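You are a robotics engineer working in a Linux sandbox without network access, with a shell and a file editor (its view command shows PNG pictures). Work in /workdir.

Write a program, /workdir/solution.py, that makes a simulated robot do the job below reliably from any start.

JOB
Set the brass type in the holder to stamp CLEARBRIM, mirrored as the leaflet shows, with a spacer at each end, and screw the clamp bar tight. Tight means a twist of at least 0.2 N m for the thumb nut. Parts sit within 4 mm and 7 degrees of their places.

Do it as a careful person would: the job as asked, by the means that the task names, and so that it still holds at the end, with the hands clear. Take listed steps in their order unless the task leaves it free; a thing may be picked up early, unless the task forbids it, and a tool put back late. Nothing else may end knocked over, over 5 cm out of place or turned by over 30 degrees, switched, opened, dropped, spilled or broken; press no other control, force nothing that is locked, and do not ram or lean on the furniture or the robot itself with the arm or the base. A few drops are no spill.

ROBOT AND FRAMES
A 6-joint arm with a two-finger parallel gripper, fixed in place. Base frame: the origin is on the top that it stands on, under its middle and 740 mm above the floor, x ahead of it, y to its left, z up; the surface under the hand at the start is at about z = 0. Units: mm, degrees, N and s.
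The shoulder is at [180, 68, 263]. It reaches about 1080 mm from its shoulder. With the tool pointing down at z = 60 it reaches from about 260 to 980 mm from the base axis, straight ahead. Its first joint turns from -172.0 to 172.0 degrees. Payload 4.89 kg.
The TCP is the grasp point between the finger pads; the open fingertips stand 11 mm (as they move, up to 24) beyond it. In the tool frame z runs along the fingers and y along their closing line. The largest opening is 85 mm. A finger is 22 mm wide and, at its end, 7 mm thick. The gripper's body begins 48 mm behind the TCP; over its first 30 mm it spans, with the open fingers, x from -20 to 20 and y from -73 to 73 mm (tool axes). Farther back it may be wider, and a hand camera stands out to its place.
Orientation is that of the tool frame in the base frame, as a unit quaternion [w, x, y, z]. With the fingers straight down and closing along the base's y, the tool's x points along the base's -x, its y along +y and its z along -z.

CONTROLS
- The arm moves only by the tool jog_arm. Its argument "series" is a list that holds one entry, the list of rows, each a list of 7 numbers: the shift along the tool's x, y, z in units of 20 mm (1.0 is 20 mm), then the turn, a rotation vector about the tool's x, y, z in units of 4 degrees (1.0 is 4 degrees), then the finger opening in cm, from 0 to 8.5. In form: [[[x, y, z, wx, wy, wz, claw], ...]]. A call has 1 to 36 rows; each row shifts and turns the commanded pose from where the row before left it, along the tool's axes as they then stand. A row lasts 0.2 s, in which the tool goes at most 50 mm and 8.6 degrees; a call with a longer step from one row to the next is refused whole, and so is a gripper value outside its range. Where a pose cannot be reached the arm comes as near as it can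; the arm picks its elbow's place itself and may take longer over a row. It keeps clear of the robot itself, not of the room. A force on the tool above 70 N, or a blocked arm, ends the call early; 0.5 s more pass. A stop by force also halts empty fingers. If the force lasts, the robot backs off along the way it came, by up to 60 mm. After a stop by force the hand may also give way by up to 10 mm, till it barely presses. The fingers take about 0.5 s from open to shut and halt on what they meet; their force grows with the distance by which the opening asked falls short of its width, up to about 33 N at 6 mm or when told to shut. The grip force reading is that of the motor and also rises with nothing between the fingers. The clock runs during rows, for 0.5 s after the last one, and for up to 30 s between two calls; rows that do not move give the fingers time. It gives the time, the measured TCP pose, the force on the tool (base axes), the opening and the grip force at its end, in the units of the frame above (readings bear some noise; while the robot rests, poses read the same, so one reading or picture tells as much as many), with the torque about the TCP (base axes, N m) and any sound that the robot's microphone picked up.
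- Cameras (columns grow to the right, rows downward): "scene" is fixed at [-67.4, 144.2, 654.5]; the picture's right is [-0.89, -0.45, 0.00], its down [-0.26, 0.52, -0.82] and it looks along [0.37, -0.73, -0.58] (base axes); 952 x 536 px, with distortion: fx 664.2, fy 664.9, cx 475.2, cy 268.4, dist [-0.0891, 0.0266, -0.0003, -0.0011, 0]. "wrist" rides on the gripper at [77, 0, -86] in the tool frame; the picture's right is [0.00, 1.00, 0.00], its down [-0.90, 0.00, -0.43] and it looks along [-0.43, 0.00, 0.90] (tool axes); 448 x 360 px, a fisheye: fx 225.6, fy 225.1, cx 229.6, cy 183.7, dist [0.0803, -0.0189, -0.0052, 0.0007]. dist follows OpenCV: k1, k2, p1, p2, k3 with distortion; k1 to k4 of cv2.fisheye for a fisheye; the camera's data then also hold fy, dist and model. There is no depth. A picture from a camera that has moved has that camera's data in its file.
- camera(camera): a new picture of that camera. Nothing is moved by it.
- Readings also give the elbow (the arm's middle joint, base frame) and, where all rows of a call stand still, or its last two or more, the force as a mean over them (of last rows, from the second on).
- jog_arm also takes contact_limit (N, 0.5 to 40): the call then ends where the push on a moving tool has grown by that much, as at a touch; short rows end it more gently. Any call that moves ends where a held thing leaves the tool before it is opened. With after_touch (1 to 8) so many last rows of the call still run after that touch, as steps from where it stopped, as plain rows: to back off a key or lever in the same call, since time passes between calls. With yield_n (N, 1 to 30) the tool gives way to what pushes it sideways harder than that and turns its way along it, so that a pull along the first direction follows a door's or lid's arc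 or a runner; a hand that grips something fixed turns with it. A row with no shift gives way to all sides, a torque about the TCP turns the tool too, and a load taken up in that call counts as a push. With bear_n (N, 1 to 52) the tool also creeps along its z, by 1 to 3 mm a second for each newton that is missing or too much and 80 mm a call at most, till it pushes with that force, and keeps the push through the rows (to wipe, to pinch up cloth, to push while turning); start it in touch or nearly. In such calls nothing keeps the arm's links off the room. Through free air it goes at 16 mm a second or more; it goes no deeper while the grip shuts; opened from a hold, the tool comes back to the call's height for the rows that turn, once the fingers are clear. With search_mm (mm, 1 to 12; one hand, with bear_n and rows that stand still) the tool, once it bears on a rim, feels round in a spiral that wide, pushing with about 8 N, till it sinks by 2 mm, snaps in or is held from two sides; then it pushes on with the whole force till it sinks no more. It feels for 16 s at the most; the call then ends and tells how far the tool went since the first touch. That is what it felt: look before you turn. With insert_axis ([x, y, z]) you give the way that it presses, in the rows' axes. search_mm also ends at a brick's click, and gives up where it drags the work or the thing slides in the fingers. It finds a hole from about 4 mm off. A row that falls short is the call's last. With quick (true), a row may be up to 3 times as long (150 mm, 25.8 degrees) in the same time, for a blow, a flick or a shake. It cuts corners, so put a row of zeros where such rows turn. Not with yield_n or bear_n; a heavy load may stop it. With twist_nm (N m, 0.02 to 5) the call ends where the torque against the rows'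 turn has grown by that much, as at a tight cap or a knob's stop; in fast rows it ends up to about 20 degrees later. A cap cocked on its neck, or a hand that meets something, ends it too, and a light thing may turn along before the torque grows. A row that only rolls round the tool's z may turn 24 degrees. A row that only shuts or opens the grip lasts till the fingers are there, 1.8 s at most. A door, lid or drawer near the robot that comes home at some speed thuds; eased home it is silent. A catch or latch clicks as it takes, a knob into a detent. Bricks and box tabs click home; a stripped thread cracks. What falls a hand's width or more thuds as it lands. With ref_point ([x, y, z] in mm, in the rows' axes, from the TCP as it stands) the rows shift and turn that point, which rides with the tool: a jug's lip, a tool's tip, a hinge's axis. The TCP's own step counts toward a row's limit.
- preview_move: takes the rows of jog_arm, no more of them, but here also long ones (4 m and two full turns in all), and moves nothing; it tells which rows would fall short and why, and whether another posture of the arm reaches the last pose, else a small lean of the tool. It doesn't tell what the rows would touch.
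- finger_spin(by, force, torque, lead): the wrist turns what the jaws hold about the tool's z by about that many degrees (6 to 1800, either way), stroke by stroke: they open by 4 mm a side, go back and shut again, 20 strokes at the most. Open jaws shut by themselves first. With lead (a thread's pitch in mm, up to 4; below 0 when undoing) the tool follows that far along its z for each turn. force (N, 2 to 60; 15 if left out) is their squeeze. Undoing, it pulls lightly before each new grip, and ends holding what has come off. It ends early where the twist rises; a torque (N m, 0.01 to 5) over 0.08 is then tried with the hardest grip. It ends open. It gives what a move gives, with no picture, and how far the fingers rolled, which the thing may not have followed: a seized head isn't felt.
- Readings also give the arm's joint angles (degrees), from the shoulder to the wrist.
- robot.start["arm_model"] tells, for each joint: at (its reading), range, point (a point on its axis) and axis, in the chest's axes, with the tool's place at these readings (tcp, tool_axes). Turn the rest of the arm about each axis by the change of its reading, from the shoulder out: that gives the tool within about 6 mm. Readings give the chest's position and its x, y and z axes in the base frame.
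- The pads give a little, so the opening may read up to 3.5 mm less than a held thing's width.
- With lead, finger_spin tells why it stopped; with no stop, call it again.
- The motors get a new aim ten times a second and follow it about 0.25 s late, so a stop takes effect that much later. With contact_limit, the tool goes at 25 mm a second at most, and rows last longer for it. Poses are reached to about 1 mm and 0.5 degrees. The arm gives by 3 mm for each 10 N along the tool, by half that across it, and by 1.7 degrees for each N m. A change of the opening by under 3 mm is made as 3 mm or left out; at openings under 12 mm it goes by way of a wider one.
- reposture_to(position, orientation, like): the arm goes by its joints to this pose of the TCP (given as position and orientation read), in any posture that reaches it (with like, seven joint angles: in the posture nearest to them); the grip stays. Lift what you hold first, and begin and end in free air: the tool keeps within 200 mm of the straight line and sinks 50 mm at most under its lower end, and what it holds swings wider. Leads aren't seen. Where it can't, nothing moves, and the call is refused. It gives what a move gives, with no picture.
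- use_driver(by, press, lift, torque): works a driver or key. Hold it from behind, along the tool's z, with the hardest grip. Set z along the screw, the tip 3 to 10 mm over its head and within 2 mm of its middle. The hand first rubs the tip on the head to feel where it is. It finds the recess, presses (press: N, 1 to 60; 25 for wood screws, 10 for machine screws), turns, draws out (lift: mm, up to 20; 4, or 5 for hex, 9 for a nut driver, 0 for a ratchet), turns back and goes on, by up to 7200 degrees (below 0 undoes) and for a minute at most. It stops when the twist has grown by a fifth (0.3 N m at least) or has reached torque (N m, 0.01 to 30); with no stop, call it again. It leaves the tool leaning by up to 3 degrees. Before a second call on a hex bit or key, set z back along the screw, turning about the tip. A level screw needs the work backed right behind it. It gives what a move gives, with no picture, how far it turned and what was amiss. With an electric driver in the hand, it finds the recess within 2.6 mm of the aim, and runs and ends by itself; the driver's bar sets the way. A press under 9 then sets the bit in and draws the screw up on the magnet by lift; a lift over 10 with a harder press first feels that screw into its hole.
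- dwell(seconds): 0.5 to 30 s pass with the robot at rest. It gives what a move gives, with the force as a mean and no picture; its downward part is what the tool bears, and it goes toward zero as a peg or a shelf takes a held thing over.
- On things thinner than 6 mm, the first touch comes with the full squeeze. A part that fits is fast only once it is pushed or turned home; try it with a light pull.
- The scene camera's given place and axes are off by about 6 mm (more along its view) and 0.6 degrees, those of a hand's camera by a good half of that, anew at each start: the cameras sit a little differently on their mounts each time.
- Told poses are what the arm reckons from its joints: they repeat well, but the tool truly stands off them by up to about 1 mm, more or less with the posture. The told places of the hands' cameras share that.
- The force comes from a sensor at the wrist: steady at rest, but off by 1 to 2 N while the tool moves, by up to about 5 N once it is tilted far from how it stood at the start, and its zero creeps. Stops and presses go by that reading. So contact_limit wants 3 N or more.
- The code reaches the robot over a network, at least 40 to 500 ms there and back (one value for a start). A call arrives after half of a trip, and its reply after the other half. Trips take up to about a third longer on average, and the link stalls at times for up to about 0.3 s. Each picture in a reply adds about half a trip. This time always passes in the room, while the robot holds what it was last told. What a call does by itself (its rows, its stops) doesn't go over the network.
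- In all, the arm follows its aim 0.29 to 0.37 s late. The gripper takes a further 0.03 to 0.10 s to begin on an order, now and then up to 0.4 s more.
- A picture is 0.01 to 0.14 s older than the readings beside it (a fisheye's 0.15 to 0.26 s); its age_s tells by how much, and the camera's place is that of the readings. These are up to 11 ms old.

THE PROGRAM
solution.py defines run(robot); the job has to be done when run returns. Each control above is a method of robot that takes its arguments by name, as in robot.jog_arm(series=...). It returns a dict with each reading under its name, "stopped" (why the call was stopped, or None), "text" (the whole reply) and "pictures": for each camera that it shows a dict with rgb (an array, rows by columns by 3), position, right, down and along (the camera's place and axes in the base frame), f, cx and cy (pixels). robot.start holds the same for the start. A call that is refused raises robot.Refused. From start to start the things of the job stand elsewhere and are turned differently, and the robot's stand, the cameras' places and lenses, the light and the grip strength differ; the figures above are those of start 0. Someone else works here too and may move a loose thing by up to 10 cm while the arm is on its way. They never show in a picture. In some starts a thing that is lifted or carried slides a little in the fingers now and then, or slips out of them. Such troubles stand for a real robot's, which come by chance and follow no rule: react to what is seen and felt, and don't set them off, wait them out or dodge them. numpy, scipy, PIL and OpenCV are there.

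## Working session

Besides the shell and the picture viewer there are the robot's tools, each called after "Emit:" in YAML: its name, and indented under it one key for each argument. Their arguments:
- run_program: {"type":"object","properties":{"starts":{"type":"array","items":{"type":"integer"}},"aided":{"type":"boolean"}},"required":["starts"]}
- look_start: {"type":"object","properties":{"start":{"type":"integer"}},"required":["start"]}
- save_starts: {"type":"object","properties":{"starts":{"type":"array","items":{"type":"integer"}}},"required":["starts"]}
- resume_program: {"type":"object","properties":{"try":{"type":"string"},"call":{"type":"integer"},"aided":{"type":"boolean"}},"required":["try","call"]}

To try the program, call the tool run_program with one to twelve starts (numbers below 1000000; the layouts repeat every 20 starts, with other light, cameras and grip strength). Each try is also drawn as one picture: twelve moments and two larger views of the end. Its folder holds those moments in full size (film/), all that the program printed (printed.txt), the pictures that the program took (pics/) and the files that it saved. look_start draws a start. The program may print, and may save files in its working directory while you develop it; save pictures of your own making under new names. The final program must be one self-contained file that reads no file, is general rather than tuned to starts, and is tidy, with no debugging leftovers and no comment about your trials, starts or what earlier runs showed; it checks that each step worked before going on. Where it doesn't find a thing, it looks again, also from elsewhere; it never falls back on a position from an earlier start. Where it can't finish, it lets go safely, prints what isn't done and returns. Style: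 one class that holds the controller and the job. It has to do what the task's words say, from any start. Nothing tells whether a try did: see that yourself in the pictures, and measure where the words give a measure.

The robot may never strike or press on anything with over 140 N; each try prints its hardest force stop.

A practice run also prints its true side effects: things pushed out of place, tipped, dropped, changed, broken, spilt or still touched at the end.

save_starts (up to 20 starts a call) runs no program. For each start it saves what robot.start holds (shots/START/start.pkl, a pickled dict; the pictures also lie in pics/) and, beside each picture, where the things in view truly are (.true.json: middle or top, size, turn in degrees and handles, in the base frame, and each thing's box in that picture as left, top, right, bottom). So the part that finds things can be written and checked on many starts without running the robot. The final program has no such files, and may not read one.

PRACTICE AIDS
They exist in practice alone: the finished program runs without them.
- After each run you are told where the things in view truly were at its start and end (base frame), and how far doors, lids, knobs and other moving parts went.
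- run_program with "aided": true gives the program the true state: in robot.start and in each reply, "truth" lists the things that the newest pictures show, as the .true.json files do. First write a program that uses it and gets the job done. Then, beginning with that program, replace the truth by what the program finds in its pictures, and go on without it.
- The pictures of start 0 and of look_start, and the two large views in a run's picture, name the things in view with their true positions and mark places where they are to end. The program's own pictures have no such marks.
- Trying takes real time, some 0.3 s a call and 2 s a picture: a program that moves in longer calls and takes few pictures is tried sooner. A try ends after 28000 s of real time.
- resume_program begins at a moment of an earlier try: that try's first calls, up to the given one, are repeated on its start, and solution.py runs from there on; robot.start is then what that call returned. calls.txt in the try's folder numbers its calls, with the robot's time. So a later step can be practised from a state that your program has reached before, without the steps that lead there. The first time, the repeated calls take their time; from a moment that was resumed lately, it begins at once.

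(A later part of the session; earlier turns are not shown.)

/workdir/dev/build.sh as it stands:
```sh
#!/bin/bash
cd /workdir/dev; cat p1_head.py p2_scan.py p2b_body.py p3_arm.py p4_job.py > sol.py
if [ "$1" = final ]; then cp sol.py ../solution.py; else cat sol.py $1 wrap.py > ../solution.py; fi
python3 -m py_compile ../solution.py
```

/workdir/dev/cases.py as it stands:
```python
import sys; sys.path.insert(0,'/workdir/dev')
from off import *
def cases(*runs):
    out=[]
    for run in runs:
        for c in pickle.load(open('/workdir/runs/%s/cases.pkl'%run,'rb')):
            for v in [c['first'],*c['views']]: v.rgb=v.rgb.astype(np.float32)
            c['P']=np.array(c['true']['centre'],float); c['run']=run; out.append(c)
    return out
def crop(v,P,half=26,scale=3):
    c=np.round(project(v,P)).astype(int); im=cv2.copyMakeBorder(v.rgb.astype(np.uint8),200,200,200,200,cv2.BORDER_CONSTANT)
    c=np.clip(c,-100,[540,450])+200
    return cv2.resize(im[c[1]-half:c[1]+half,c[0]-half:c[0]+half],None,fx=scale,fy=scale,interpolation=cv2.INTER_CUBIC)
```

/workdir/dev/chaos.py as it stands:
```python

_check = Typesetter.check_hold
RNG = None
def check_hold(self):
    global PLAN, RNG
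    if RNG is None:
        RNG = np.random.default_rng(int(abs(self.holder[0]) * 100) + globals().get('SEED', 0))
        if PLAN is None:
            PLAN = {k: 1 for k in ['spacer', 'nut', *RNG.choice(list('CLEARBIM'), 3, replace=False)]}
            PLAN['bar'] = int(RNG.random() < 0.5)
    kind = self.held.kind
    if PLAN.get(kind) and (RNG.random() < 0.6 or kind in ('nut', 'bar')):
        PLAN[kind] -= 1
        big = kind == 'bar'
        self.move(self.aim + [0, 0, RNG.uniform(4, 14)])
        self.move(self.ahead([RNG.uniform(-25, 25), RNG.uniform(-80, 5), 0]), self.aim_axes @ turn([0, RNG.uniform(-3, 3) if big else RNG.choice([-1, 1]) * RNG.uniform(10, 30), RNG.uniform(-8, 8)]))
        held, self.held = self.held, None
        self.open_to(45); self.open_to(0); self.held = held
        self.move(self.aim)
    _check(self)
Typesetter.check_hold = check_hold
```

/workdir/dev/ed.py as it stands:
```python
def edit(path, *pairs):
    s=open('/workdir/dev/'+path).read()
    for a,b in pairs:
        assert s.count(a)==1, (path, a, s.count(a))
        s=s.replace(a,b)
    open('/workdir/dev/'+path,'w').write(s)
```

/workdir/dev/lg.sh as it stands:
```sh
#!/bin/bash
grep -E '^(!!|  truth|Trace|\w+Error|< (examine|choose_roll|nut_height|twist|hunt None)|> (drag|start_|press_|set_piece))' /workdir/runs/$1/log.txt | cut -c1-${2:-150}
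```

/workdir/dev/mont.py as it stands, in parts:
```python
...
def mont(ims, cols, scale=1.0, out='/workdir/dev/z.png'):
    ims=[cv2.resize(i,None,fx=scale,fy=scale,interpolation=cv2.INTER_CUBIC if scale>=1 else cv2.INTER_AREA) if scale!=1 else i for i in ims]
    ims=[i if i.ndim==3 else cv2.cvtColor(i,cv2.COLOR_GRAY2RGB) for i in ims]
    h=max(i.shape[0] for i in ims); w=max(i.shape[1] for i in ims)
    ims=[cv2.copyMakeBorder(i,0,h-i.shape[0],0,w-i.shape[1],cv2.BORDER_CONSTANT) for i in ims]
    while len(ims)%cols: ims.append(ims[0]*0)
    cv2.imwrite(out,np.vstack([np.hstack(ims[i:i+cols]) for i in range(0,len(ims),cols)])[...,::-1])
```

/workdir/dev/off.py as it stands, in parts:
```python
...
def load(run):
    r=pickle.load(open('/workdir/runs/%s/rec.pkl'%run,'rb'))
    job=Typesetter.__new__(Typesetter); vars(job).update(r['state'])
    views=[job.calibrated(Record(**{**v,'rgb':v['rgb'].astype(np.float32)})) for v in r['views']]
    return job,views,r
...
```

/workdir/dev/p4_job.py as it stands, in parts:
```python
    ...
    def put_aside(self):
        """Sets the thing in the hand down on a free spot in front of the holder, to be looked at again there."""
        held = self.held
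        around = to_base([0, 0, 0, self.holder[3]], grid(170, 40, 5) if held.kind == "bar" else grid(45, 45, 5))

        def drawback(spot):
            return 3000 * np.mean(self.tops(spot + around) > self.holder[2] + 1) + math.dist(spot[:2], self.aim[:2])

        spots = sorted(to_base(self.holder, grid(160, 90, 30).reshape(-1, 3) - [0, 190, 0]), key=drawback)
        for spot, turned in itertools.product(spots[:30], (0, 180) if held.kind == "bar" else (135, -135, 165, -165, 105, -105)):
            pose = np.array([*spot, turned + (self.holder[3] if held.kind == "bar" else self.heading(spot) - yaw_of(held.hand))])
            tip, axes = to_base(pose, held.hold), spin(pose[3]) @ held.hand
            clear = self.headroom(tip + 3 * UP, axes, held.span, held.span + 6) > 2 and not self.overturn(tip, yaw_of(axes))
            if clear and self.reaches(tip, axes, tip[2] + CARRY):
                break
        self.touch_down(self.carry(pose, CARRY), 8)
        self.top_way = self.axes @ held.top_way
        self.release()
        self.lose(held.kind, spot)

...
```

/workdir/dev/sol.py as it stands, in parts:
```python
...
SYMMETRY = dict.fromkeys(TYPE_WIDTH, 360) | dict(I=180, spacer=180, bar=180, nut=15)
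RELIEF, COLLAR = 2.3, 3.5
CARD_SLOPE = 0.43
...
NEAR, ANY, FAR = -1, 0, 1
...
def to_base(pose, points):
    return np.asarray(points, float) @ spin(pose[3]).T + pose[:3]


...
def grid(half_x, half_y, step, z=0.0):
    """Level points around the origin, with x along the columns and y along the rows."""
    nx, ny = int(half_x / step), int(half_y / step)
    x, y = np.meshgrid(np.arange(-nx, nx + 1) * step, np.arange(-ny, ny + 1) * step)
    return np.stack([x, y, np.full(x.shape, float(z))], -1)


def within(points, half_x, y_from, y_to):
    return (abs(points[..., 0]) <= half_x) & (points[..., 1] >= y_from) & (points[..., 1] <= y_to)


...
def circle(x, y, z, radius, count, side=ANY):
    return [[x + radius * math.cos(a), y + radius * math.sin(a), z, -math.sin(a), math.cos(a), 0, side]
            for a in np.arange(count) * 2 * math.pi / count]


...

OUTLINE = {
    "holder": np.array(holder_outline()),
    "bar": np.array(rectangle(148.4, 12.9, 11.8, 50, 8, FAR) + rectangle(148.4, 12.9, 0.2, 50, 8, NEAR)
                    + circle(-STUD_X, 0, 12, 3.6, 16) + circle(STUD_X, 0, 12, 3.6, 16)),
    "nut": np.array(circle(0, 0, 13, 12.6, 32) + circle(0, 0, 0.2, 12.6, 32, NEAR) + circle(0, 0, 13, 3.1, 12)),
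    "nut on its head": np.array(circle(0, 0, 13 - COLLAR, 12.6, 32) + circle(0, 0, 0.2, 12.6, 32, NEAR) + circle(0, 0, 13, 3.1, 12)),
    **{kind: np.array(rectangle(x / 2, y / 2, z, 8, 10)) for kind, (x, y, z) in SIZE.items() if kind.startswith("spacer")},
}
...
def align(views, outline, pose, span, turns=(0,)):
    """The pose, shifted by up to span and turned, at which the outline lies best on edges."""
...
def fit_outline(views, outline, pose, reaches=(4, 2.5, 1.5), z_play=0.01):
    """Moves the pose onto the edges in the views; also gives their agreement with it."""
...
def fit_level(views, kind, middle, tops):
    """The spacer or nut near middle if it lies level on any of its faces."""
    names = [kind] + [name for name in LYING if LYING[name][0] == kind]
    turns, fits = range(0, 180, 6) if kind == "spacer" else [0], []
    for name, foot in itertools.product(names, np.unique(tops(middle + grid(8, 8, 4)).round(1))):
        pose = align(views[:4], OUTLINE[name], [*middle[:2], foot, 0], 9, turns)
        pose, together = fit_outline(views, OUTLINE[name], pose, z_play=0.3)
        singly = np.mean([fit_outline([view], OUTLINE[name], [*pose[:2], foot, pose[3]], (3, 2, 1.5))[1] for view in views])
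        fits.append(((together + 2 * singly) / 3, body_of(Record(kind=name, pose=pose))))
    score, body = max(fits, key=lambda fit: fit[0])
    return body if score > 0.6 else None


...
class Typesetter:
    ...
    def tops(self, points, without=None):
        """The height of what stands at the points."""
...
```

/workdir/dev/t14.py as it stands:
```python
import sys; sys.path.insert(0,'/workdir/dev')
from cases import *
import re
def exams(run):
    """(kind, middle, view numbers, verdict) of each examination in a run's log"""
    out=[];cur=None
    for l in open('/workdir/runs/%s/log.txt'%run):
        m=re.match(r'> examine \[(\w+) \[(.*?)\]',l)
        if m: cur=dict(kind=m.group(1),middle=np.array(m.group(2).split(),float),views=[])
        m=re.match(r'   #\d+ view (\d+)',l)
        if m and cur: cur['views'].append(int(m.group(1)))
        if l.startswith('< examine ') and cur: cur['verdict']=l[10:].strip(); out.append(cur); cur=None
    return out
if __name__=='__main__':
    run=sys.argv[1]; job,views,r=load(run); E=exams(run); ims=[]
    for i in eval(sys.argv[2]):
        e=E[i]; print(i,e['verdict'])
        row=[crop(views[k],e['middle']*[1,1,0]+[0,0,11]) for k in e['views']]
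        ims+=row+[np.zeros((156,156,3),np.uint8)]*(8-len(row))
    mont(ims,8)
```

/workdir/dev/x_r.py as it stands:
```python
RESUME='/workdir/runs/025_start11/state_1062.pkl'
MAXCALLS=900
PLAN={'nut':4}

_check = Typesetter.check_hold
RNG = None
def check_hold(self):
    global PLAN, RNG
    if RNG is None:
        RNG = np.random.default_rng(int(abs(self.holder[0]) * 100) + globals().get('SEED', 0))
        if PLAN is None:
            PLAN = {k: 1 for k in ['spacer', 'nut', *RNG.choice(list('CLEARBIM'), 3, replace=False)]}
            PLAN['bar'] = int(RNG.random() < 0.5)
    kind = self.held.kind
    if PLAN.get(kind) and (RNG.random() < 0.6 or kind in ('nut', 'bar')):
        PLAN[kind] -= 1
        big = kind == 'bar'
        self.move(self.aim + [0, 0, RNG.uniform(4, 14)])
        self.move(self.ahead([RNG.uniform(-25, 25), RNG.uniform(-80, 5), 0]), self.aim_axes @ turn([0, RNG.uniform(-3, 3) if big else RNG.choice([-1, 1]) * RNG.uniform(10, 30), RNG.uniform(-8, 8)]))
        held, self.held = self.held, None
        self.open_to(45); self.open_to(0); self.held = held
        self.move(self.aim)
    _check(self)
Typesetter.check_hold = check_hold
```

```bash
cd /workdir/dev; ./lg.sh 028_start11 | head -70
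```

```text
< examine_bar <bar [ 535.44 -165.92    6.2 ] up [0. 0. 1.]> 
  truth clamp bar [536.0, -166.0, 6.0] 0.0 tilt 0 [0.0, 12.0]
> start_bar [<bar [ 549.98 -215.47   14.2   179.98]>] 
< examine_bar <bar [ 535.4  -166.36    6.2 ] up [0. 0. 1.]> 
  truth clamp bar [536.0, -166.0, 6.0] 0.0 tilt 0 [0.0, 12.0]
< choose_roll None 
> drag [<bar [ 535.4  -166.36    6.2 ] up [0. 0. 1.]>] 
< examine_bar <bar [ 524.59 -154.61    6.2 ] up [0. 0. 1.]> 
  truth clamp bar [525.0, -155.0, 6.0] 0.0 tilt 0 [0.0, 12.0]
< choose_roll <bar [ 530.59 -154.63    5.1 ] 179.76 0 0.00 38 [-6.  -0.   4.9] -5.20> 
< examine_bar <bar [ 520.16 -131.52   19.31] up [ 0.11 -0.06 -0.99]> 
  truth clamp bar [521.0, -131.0, 19.0] 0.0 tilt 5 [0.0, 39.0]
< choose_roll <bar [ 522.16 -131.51   17.81] 0.23 0 -6.10 38 [ 1.83 -0.    4.3 ] -5.13> 
< examine_bar <bar [ 519.42 -130.64   18.98] up [-0.1  -0.05 -0.99]> 
  truth clamp bar [520.0, -130.0, 19.0] -180.0 tilt 5 [0.0, 39.0]
< choose_roll <bar [ 521.42 -130.65   17.48] 179.72 0 5.82 38 [-1.84  0.    4.3 ] -5.17> 
< examine_bar <bar [ 520.53 -131.24   19.31] up [ 0.1  -0.05  0.99]> 
  truth clamp bar [521.0, -131.0, 19.0] 180.0 tilt 5 [0.0, 39.0]
< choose_roll <bar [ 522.53 -131.26   17.81] 179.66 0 5.62 38 [-1.84 -0.    4.31] -5.24> 
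< examine_bar <bar [ 520.13 -130.77   20.48] up [-0.1  -0.05  0.99]> 
  truth clamp bar [521.0, -131.0, 19.0] 180.0 tilt 5 [0.0, 39.0]
< choose_roll <bar [ 522.13 -130.76   18.98] 0.42 0 -5.92 38 [1.83 0.   4.3 ] -5.23> 
< examine_bar <bar [ 518.37 -130.33   19.19] up [ 0.1  -0.05  0.99]> 
  truth clamp bar [519.0, -130.0, 19.0] 0.0 tilt 5 [0.0, 39.0]
< choose_roll <bar [ 520.37 -130.34   17.69] 179.48 0 5.96 38 [-1.83  0.    4.3 ] -5.18> 
< examine_bar None 
  truth clamp bar [521.0, -131.0, 19.0] 0.0 tilt 5 [0.0, 39.0]
< hunt None 
!! Mishap: the missing bar was not found
> start_bar [<bar [ 549.98 -215.47   14.2   179.98]>] 
< examine_bar <bar [ 521.03 -130.86   20.63] up [-0.09 -0.15  0.98]> 
  truth clamp bar [521.0, -131.0, 19.0] 0.0 tilt 5 [0.0, 39.0]
< choose_roll <bar [ 523.03 -130.82   19.13] 0.94 0 -5.48 38 [ 1.85 -0.    4.32] -4.38> 
< examine_bar <bar [ 519.93 -130.71   19.31] up [ 0.1   0.01 -0.99]> 
  truth clamp bar [520.0, -130.0, 19.0] 180.0 tilt 5 [0.0, 39.0]
< choose_roll <bar [ 521.93 -130.72   17.81] -0.37 0 -5.76 38 [ 1.84 -0.    4.31] -5.52> 
< examine_bar <bar [ 519.43 -131.85   25.78] up [0.08 0.74 0.67]> 
  truth clamp bar [520.0, -131.0, 19.0] 0.0 tilt 5 [0.0, 39.0]
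< choose_roll None 
> drag [<bar [ 519.43 -131.85   25.78] up [0.08 0.74 0.67]>] 
< examine_bar <bar [ 519.82 -111.37    6.2 ] up [0. 0. 1.]> 
  truth clamp bar [520.0, -111.0, 6.0] 7.0 tilt 0 [0.0, 12.0]
> press_bar [<bar [ 549.98 -215.47   14.2   179.98]>] 
> start_nut [<nut [ 421.18 -215.43   26.2   179.98]>] 
!! Mishap: the nut slipped in the fingers
< examine <nut [ 449.77 -151.77    9.75] up [ 0.  0. -1.]> 
  truth thumb nut [450.0, -152.0, 7.0] -117.0 tilt 0 [0.0, 13.0]
< choose_roll <nut [ 449.86 -155.77   12.86] -88.70 60 -30.00 38 [3.11 0.   8.8 ] 5.09> 
< examine <nut [ 462.91 -134.89   11.67] up [-1.  0.  0.]> 
  truth thumb nut [463.0, -135.0, 12.0] 9.0 tilt 90 [-5.0, 29.0]
< choose_roll <nut [ 461.87 -128.98    7.15] 100.00 -30 60.00 38 [ 4.52  0.   12.5 ] -3.48> 
< examine <nut [ 461.17 -129.94    9.58] up [ 0.  0. -1.]> 
  truth thumb nut [461.0, -130.0, 7.0] 166.0 tilt 0 [0.0, 13.0]
< choose_roll <nut [ 459.89 -133.72   12.86] -108.72 60 -30.00 38 [3.28 0.   8.8 ] 5.09> 
< examine <nut [ 464.49 -134.39   11.67] up [-1.  0.  0.]> 
  truth thumb nut [464.0, -135.0, 12.0] 8.0 tilt 90 [-5.0, 29.0]
< choose_roll <nut [ 463.45 -128.48    7.15] 100.00 -30 60.00 38 [ 4.52  0.   12.5 ] -3.48> 
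< examine <nut [ 460.91 -130.06   10.11] up [ 0.  0. -1.]> 
  truth thumb nut [461.0, -130.0, 7.0] 121.0 tilt 0 [0.0, 13.0]
< choose_roll <nut [ 462.63 -133.67   12.86] -64.51 60 -30.00 38 [2.75 0.   8.8 ] 4.92> 
< examine <nut [ 463.68 -134.71   11.67] up [-1.  0.  0.]> 
  truth thumb nut [464.0, -135.0, 12.0] 8.0 tilt 90 [-5.0, 29.0]
< choose_roll <nut [ 462.64 -128.8     7.15] 100.00 -30 60.00 38 [ 4.52  0.   12.5 ] -3.48> 
< examine <nut [ 461.56 -130.18   10.13] up [ 0.  0. -1.]> 
  truth thumb nut [462.0, -131.0, 7.0] 31.0 tilt 0 [0.0, 13.0]
< choose_roll <nut [ 463.88 -133.44   12.86] -54.64 60 -30.00 38 [ 2.73 -0.    8.8 ] 4.92> 
!! Mishap: the nut slipped in the fingers
Traceback (most recent call last):
TimeoutError: call budget
!!     if len(calls) > globals().get('MAXCALLS', 1500): raise TimeoutError('call budget')
```

```bash
cd /workdir/dev; cat > t22.py <<'E'
from t14 import *
for run in sys.argv[1:]:
    job,views,r=load(run); job.things=[];job.places=[]; ims=[]
    for i,e in enumerate(exams(run)):
        if e['kind']!='nut': continue
        V=[views[k] for k in e['views']]; middle=e['middle']
        ims+=[crop(v,middle*[1,1,0]+[0,0,9]) for v in V]+[np.zeros((156,156,3),np.uint8)]*(8-len(V))
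        print('\n',run,i,e['verdict'][-18:],end=' ')
        for name in ('nut','nut on its head'):
            for foot in np.unique(job.tops(middle+grid(8,8,4)).round(1)):
                pose=align(V[:4],OUTLINE[name],[*middle[:2],foot,0],9,[0])
                pose,score=fit_outline(V,OUTLINE[name],pose,z_play=0.3)
                per=[fit_outline([v],OUTLINE[name],[*pose[:2],foot,pose[3]],(3,2,1.5))[1] for v in V]
                print('%s %.2f(%.2f,%.2f) dz %.1f'%(name[-4:],(2*np.mean(per)+score)/3,np.mean(per),score,pose[2]-foot),end='  ')
    mont([(255*(im/255)**0.6).astype(np.uint8) for im in ims[:24]],8,1.5)
E
python3 t22.py 028_start11; tail -60 ../runs/028_start11/log.txt | grep -v '^   #' | cut -c1-140 | head -30
```

```text
 028_start11 0  up [ 0.  0. -1.]> nut 0.69(0.71,0.64) dz -0.2  head 0.72(0.75,0.65) dz 3.0  
 028_start11 1  up [-1.  0.  0.]> nut 0.30(0.34,0.23) dz -0.0  head 0.29(0.30,0.27) dz 0.4  
 028_start11 2  up [ 0.  0. -1.]> nut 0.68(0.71,0.61) dz -0.2  head 0.70(0.75,0.60) dz 2.9  
 028_start11 3  up [-1.  0.  0.]> nut 0.29(0.33,0.21) dz -0.3  head 0.31(0.33,0.26) dz -0.1  
 028_start11 4  up [ 0.  0. -1.]> nut 0.69(0.71,0.65) dz 0.0  head 0.71(0.70,0.71) dz 3.4  
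 028_start11 5  up [-1.  0.  0.]> nut 0.29(0.32,0.23) dz 0.1  head 0.32(0.35,0.27) dz 0.1  
 028_start11 6  up [ 0.  0. -1.]> nut 0.70(0.70,0.71) dz -0.0  head 0.73(0.73,0.73) dz 3.4  !! Mishap: the nut slipped in the fingers
> let_go [] 
> lose [nut [ 460.27 -128.6    55.09]] 
< lose None 
< let_go None 
> advance [] 
> retrieve [] 
> hunt [nut [ 460.27 -128.6    55.09]] 
Traceback (most recent call last):
  File "solution.py", line 1724, in run
    getattr(job, globals().get('ENTRY', 'work'))()
    ~~~~~~~~~~~~~~~~~~~~~~~~~~~~~~~~~~~~~~~~~~~~^^
  File "solution.py", line 1701, in g
    r = f(self, *a, **k)
  File "solution.py", line 1632, in work
    if self.succeeds(self.let_go) and self.succeeds(self.advance):
                                      ~~~~~~~~~~~~~^^^^^^^^^^^^^^
  File "solution.py", line 1623, in succeeds
    step()
    ~~~~^^
  File "solution.py", line 1701, in g
    r = f(self, *a, **k)
  File "solution.py", line 1589, in advance
    self.retrieve()
    ~~~~~~~~~~~~~^^
  File "solution.py", line 1701, in g
    r = f(self, *a, **k)
  File "solution.py", line 1106, in retrieve
    body = self.hunt(kind, near)
  File "solution.py", line 1701, in g
```

View /workdir/dev/z.png

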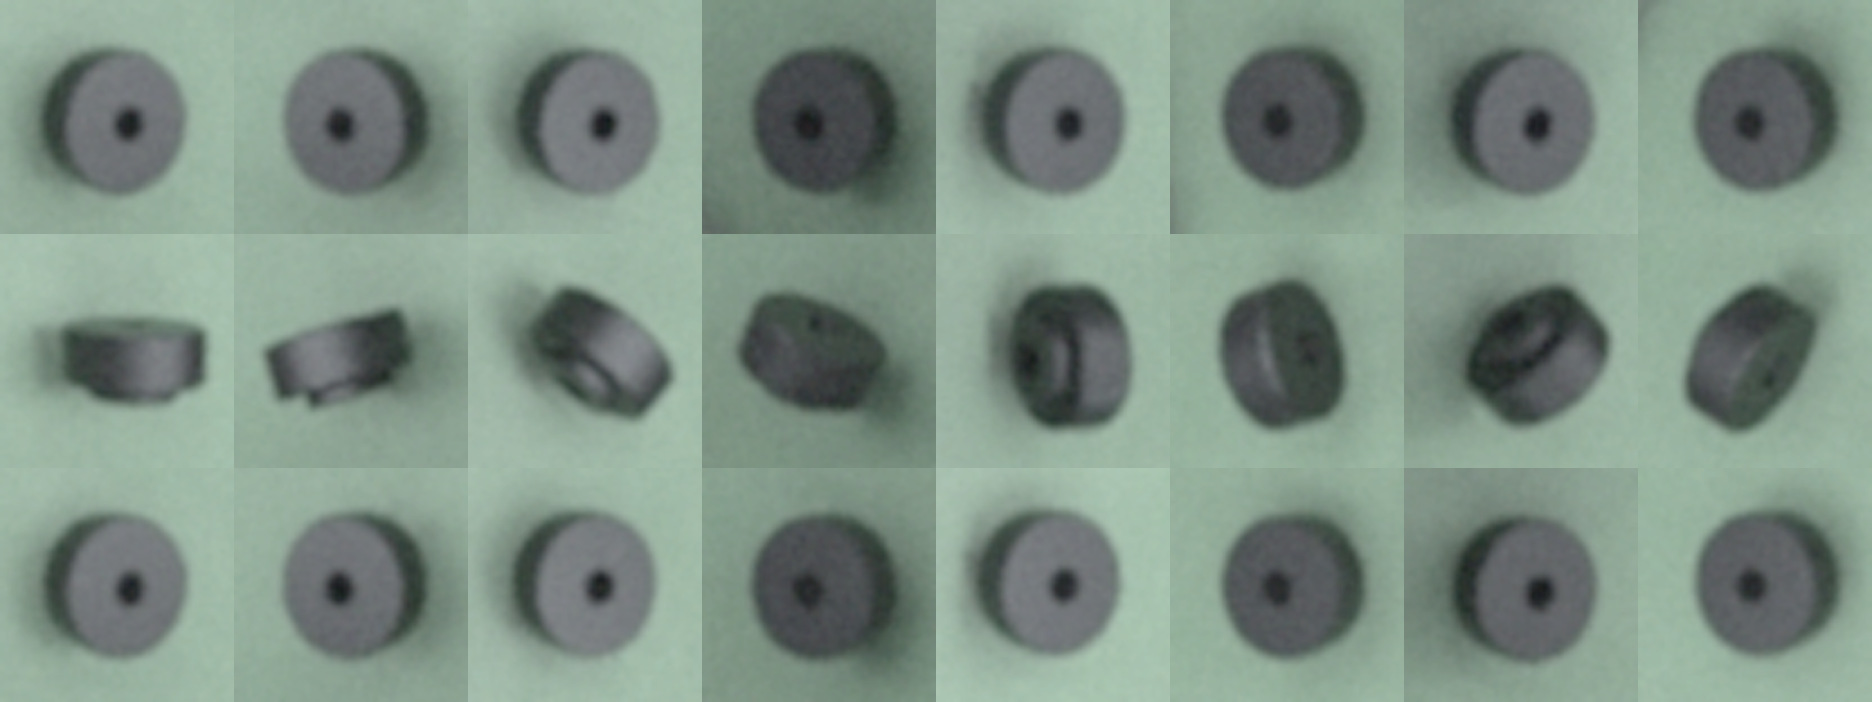

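```bash
cd /workdir/dev; cat > e4.py <<'E'
from ed import edit
edit('p1_head.py',('''    "nut": np.array(circle(0, 0, 13, 12.6, 32) + circle(0, 0, 0.2, 12.6, 32, NEAR) + circle(0, 0, 13, 3.1, 12)),
    "nut on its head": np.array(circle(0, 0, 13 - COLLAR, 12.6, 32) + circle(0, 0, 0.2, 12.6, 32, NEAR) + circle(0, 0, 13, 3.1, 12)),
''','''    "nut": np.array(nut_outline(COLLAR)),
    "nut on its head": np.array(nut_outline(0.0)),
'''),
('''OUTLINE = {
''','''def nut_outline(rim_foot):
    return circle(0, 0, rim_foot + 13 - COLLAR, 12.6, 32) + circle(0, 0, rim_foot, 12.6, 32, NEAR) + circle(0, 0, 13, 3.1, 12)


OUTLINE = {
'''))
edit('p2b_body.py',("fits.append(((together + 2 * singly) / 3, body_of","floating = max(abs(pose[2] - foot + 0.5) - 1.5, 0)\n        fits.append(((together + 2 * singly) / 3 - 0.1 * floating, body_of"))
edit('p4_job.py',('''        around = to_base([0, 0, 0, self.holder[3]], grid(170, 40, 5) if held.kind == "bar" else grid(45, 45, 5))

        def drawback(spot):
            return 3000 * np.mean(self.tops(spot + around) > self.holder[2] + 1) + math.dist(spot[:2], self.aim[:2])
''','''        half_x, half_y = (155, 20) if held.kind == "bar" else (20, 20)
        around = grid(half_x + 25, half_y + 25, 5)
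        under = within(around, half_x, -half_y, half_y)

        def drawback(spot):
            taken = self.tops(to_base([*spot, self.holder[3]], around)) > self.holder[2] + 1
            return 1000 * taken[under].any() + 3000 * taken.mean() + math.dist(spot[:2], self.aim[:2])
'''))
E
python3 e4.py; ./build.sh x_r.py; python3 t22.py 028_start11; echo; for c in 2.5 3 4; do sed "s/^RELIEF, COLLAR = 2.3, 3.5/RELIEF, COLLAR = 2.3, $c/" -i sol.py; python3 t22.py 028_start11 | sed -n '2p;4p'; ./build.sh x_r.py; done; ls ../runs/028_start11/
```

```text
 028_start11 0  up [ 0.  0. -1.]> nut 0.87(0.90,0.79) dz -0.2  head 0.67(0.68,0.65) dz 3.1  
 028_start11 1  up [-1.  0.  0.]> nut 0.29(0.31,0.26) dz 0.2  head 0.28(0.29,0.26) dz 0.4  
 028_start11 2  up [ 0.  0. -1.]> nut 0.85(0.91,0.75) dz -0.3  head 0.69(0.73,0.61) dz 2.9  
 028_start11 3  up [-1.  0.  0.]> nut 0.30(0.35,0.21) dz -0.1  head 0.31(0.33,0.26) dz -0.1  
 028_start11 4  up [ 0.  0. -1.]> nut 0.89(0.92,0.83) dz 0.1  head 0.70(0.70,0.70) dz 3.4  
 028_start11 5  up [-1.  0.  0.]> nut 0.30(0.32,0.26) dz 0.6  head 0.33(0.35,0.27) dz 0.2  
 028_start11 6  up [ 0.  0. -1.]> nut 0.90(0.91,0.89) dz 0.0  head 0.74(0.74,0.73) dz 3.5  
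 028_start11 0  up [ 0.  0. -1.]> nut 0.86(0.90,0.77) dz -0.1  head 0.70(0.74,0.62) dz 2.0  
 028_start11 2  up [ 0.  0. -1.]> nut 0.85(0.90,0.73) dz -0.2  head 0.68(0.73,0.58) dz 1.9  
 028_start11 0  up [ 0.  0. -1.]> nut 0.87(0.91,0.78) dz -0.2  head 0.72(0.75,0.65) dz 2.6  
 028_start11 2  up [ 0.  0. -1.]> nut 0.85(0.90,0.75) dz -0.2  head 0.69(0.74,0.60) dz 2.4  
 028_start11 0  up [ 0.  0. -1.]> nut 0.88(0.91,0.81) dz -0.3  head 0.66(0.67,0.63) dz 3.4  
 028_start11 2  up [ 0.  0. -1.]> nut 0.86(0.91,0.75) dz -0.4  head 0.64(0.67,0.60) dz 3.4  
calls.txt
film
film.png
log.txt
pics
printed.txt
rec.pkl
solution.py
state_0.pkl
state_347.pkl
state_576.pkl
state_896.pkl
```

```bash
cd /workdir/dev; wc -l ../runs/028_start11/calls.txt; sed -n '1407,1412p' ../runs/028_start11/calls.txt; grep -E '#34[5-9] ' ../runs/028_start11/log.txt | cut -c1-100; sed -i 's/RNG.uniform(10, 30), RNG/RNG.uniform(*globals().get("TILT",(10, 30))), RNG/; s/RNG.choice(\[-1, 1\]) \* RNG.uniform(\*/(1 if "TILT" in globals() else RNG.choice([-1, 1])) * RNG.uniform(*/' chaos.py; cat > x_r.py <<'E'
RESUME='/workdir/runs/028_start11/state_347.pkl'
MAXCALLS=1000
PLAN={'nut':4}
TILT=(35,58)
E
cat chaos.py >> x_r.py; ./build.sh x_r.py; grep TILT x_r.py
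```

```text
1963 ../runs/028_start11/calls.txt
1407 1899.2 s preview_move
1408 1901.6 s jog_arm
1409 1901.7 s camera
1410 1903.7 s jog_arm
1411 1903.8 s preview_move
1412 1906.1 s jog_arm
   #345 preview every row is in reach
   #346 jog_arm t=1902 [679.5, -88.1, 304.0] F [0.6, -0.5, -0.4] Tz -0.02 gap 40.3  
   #347 view 74
   #348 jog_arm t=1904 [679.6, -87.1, 304.0] F [0.9, -0.7, -0.1] Tz -0.01 gap 40.3  
   #349 preview every row is in reach
TILT=(35,58)
        self.move(self.ahead([RNG.uniform(-25, 25), RNG.uniform(-80, 5), 0]), self.aim_axes @ turn([0, RNG.uniform(-3, 3) if big else (1 if "TILT" in globals() else RNG.choice([-1, 1])) * RNG.uniform(*globals().get("TILT",(10, 30))), RNG.uniform(-8, 8)]))
```

```bash
cd /workdir/dev; sed -i 's/state_347/state_576/' x_r.py; ./build.sh x_r.py
```

```text
(no output)
```

Emit:
resume_program:
  try: "028_start11"
  call: 1638
  aided: true

```text
start 11: the program ran to its end; ended at 3429 s after 534 calls; force stops 0; side effects: none; picture: runs/029_start11/film.png
truly, at the start (base frame, mm): end spacer middle [868.0, -315.0, 10.0], turned 175.0 degrees; letter c type middle [341.0, -140.0, 12.0], turned 77.0 degrees; letter l type middle [709.0, -51.0, 12.0], turned 10.0 degrees; letter e type middle [800.0, -276.0, 12.0], turned -170.0 degrees; letter a type middle [668.0, -309.0, 12.0], turned -74.0 degrees; letter r type middle [514.0, -139.0, 12.0], turned -47.0 degrees; letter b type middle [461.0, -171.0, 12.0], turned -167.0 degrees; letter r type middle [379.0, -316.0, 12.0], turned 150.0 degrees; letter i type middle [754.0, -84.0, 12.0], turned 146.0 degrees; letter m type middle [531.0, -91.0, 12.0], turned -146.0 degrees; end spacer middle [228.0, -47.0, 10.0], turned -50.0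 degrees; clamp bar middle [500.0, -10.0, 6.0], turned -10.0 degrees; thumb nut middle [505.0, -287.0, 7.0], turned 125.0 degrees; thumb nut middle [699.0, -147.0, 7.0], turned -172.0 degrees; letter t type middle [325.0, -195.0, 12.0], turned -180.0 degrees; letter p type middle [637.0, -135.0, 12.0], turned 176.0 degrees
truly, at the end (base frame, mm): end spacer middle [634.0, -240.0, 28.0], turned -180.0 degrees; letter c type middle [480.0, -240.0, 30.0], turned 180.0 degrees; letter l type middle [497.0, -240.0, 30.0], turned 180.0 degrees; letter e type middle [512.0, -240.0, 30.0], turned 180.0 degrees; letter a type middle [530.0, -240.0, 30.0], turned 180.0 degrees; letter r type middle [549.0, -240.0, 30.0], turned 180.0 degrees; letter b type middle [566.0, -240.0, 30.0], turned 180.0 degrees; letter r type middle [583.0, -240.0, 30.0], turned -180.0 degrees; letter i type middle [598.0, -240.0, 30.0], turned -180.0 degrees; letter m type middle [615.0, -240.0, 30.0], turned -180.0 degrees; end spacer middle [463.0, -240.0, 28.0], turned 180.0 degrees; clamp bar middle [550.0, -216.0, 20.0], turned 180.0 degrees; thumb nut middle [679.0, -216.0, 32.0], turned 125.0 degrees; thumb nut middle [421.0, -216.0, 32.0], turned -15.0 degrees; letter p type middle [637.0, -133.0, 12.0], turned 180.0 degrees; letter t type middle [325.0, -195.0, 12.0], turned -180.0 degrees
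Mishap: the nut slipped in the fingers
Mishap: the nut slipped in the fingers
Mishap: the nut slipped in the fingers
Mishap: the nut slipped in the fingers
CLEARBRIM is set and clamped.
```

```bash
cd /workdir/dev; ./lg.sh 029_start11 | head -70
```

```text
< examine <nut [ 449.86 -151.84    6.41] up [0. 0. 1.]> 
  truth thumb nut [450.0, -152.0, 7.0] -117.0 tilt 0 [0.0, 13.0]
> start_nut [<nut [ 421.18 -215.43   26.2   179.98]>] 
!! Mishap: the nut slipped in the fingers
< examine <nut [ 371.67 -146.7     6.62] up [0. 0. 1.]> 
  truth thumb nut [372.0, -147.0, 7.0] -145.0 tilt 0 [0.0, 13.0]
> start_nut [<nut [ 421.18 -215.43   26.2   179.98]>] 
!! Mishap: the nut slipped in the fingers
< examine <nut [ 399.35 -150.53    6.97] up [ 0.  0. -1.]> 
  truth thumb nut [399.0, -151.0, 7.0] -23.0 tilt 180 [0.0, 13.0]
< choose_roll <nut [ 393.91 -153.07   11.36] -154.96 60 -30.00 37 [4.39 0.   6.8 ] 5.25> 
< examine <nut [ 396.86 -131.06   12.17] up [-1.  0.  0.]> 
  truth thumb nut [397.0, -132.0, 12.0] -178.0 tilt 90 [-5.0, 29.0]
< choose_roll <nut [ 397.28 -137.04    7.15] -86.00 -30 60.00 38 [ 5.02 -0.   12.5 ] -3.81> 
< examine <nut [ 399.75 -129.65    6.7 ] up [0. 0. 1.]> 
  truth thumb nut [400.0, -130.0, 7.0] -19.0 tilt 0 [0.0, 13.0]
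> start_nut [<nut [ 421.18 -215.43   26.2   179.98]>] 
!! Mishap: the nut slipped in the fingers
< examine <nut [ 372.41 -114.31    6.51] up [0. 0. 1.]> 
  truth thumb nut [373.0, -115.0, 7.0] -12.0 tilt 0 [0.0, 13.0]
> start_nut [<nut [ 421.18 -215.43   26.2   179.98]>] 
< examine <nut [ 504.81 -287.09    7.15] up [0. 0. 1.]> 
  truth thumb nut [505.0, -287.0, 7.0] 125.0 tilt 0 [0.0, 13.0]
< choose_roll <nut [ 502.16 -294.64    3.6 ] -109.36 0 0.00 37 [8.   0.   2.95] -6.98> 
< examine <nut [ 490.02 -132.14    6.56] up [0. 0. 1.]> 
  truth thumb nut [490.0, -133.0, 7.0] -16.0 tilt 0 [0.0, 13.0]
!! Mishap: the nut slipped in the fingers
< examine <nut [389.49 -84.72   6.44] up [0. 0. 1.]> 
  truth thumb nut [390.0, -85.0, 7.0] 174.0 tilt 0 [0.0, 13.0]
> start_nut [<nut [ 421.18 -215.43   26.2   179.98]>] 
< nut_height 6.20 
< twist False 
< nut_height 3.60 
< twist False 
< nut_height 1.00 
< twist True 
< nut_height -0.10 
< twist True 
> start_nut [<nut [ 678.78 -215.5    26.2   179.98]>] 
< nut_height 6.10 
< twist False 
< nut_height 3.50 
< twist False 
< nut_height 1.10 
< twist True 
< nut_height 0.10 
< twist True 
!! CLEARBRIM is set and clamped.
```

```bash
cd /workdir/dev; mkdir -p bak3; cp p*.py wrap.py bak3/; echo "MAXCALLS=2200" > x_n.py; ./build.sh x_n.py
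```

```text
(no output)
```

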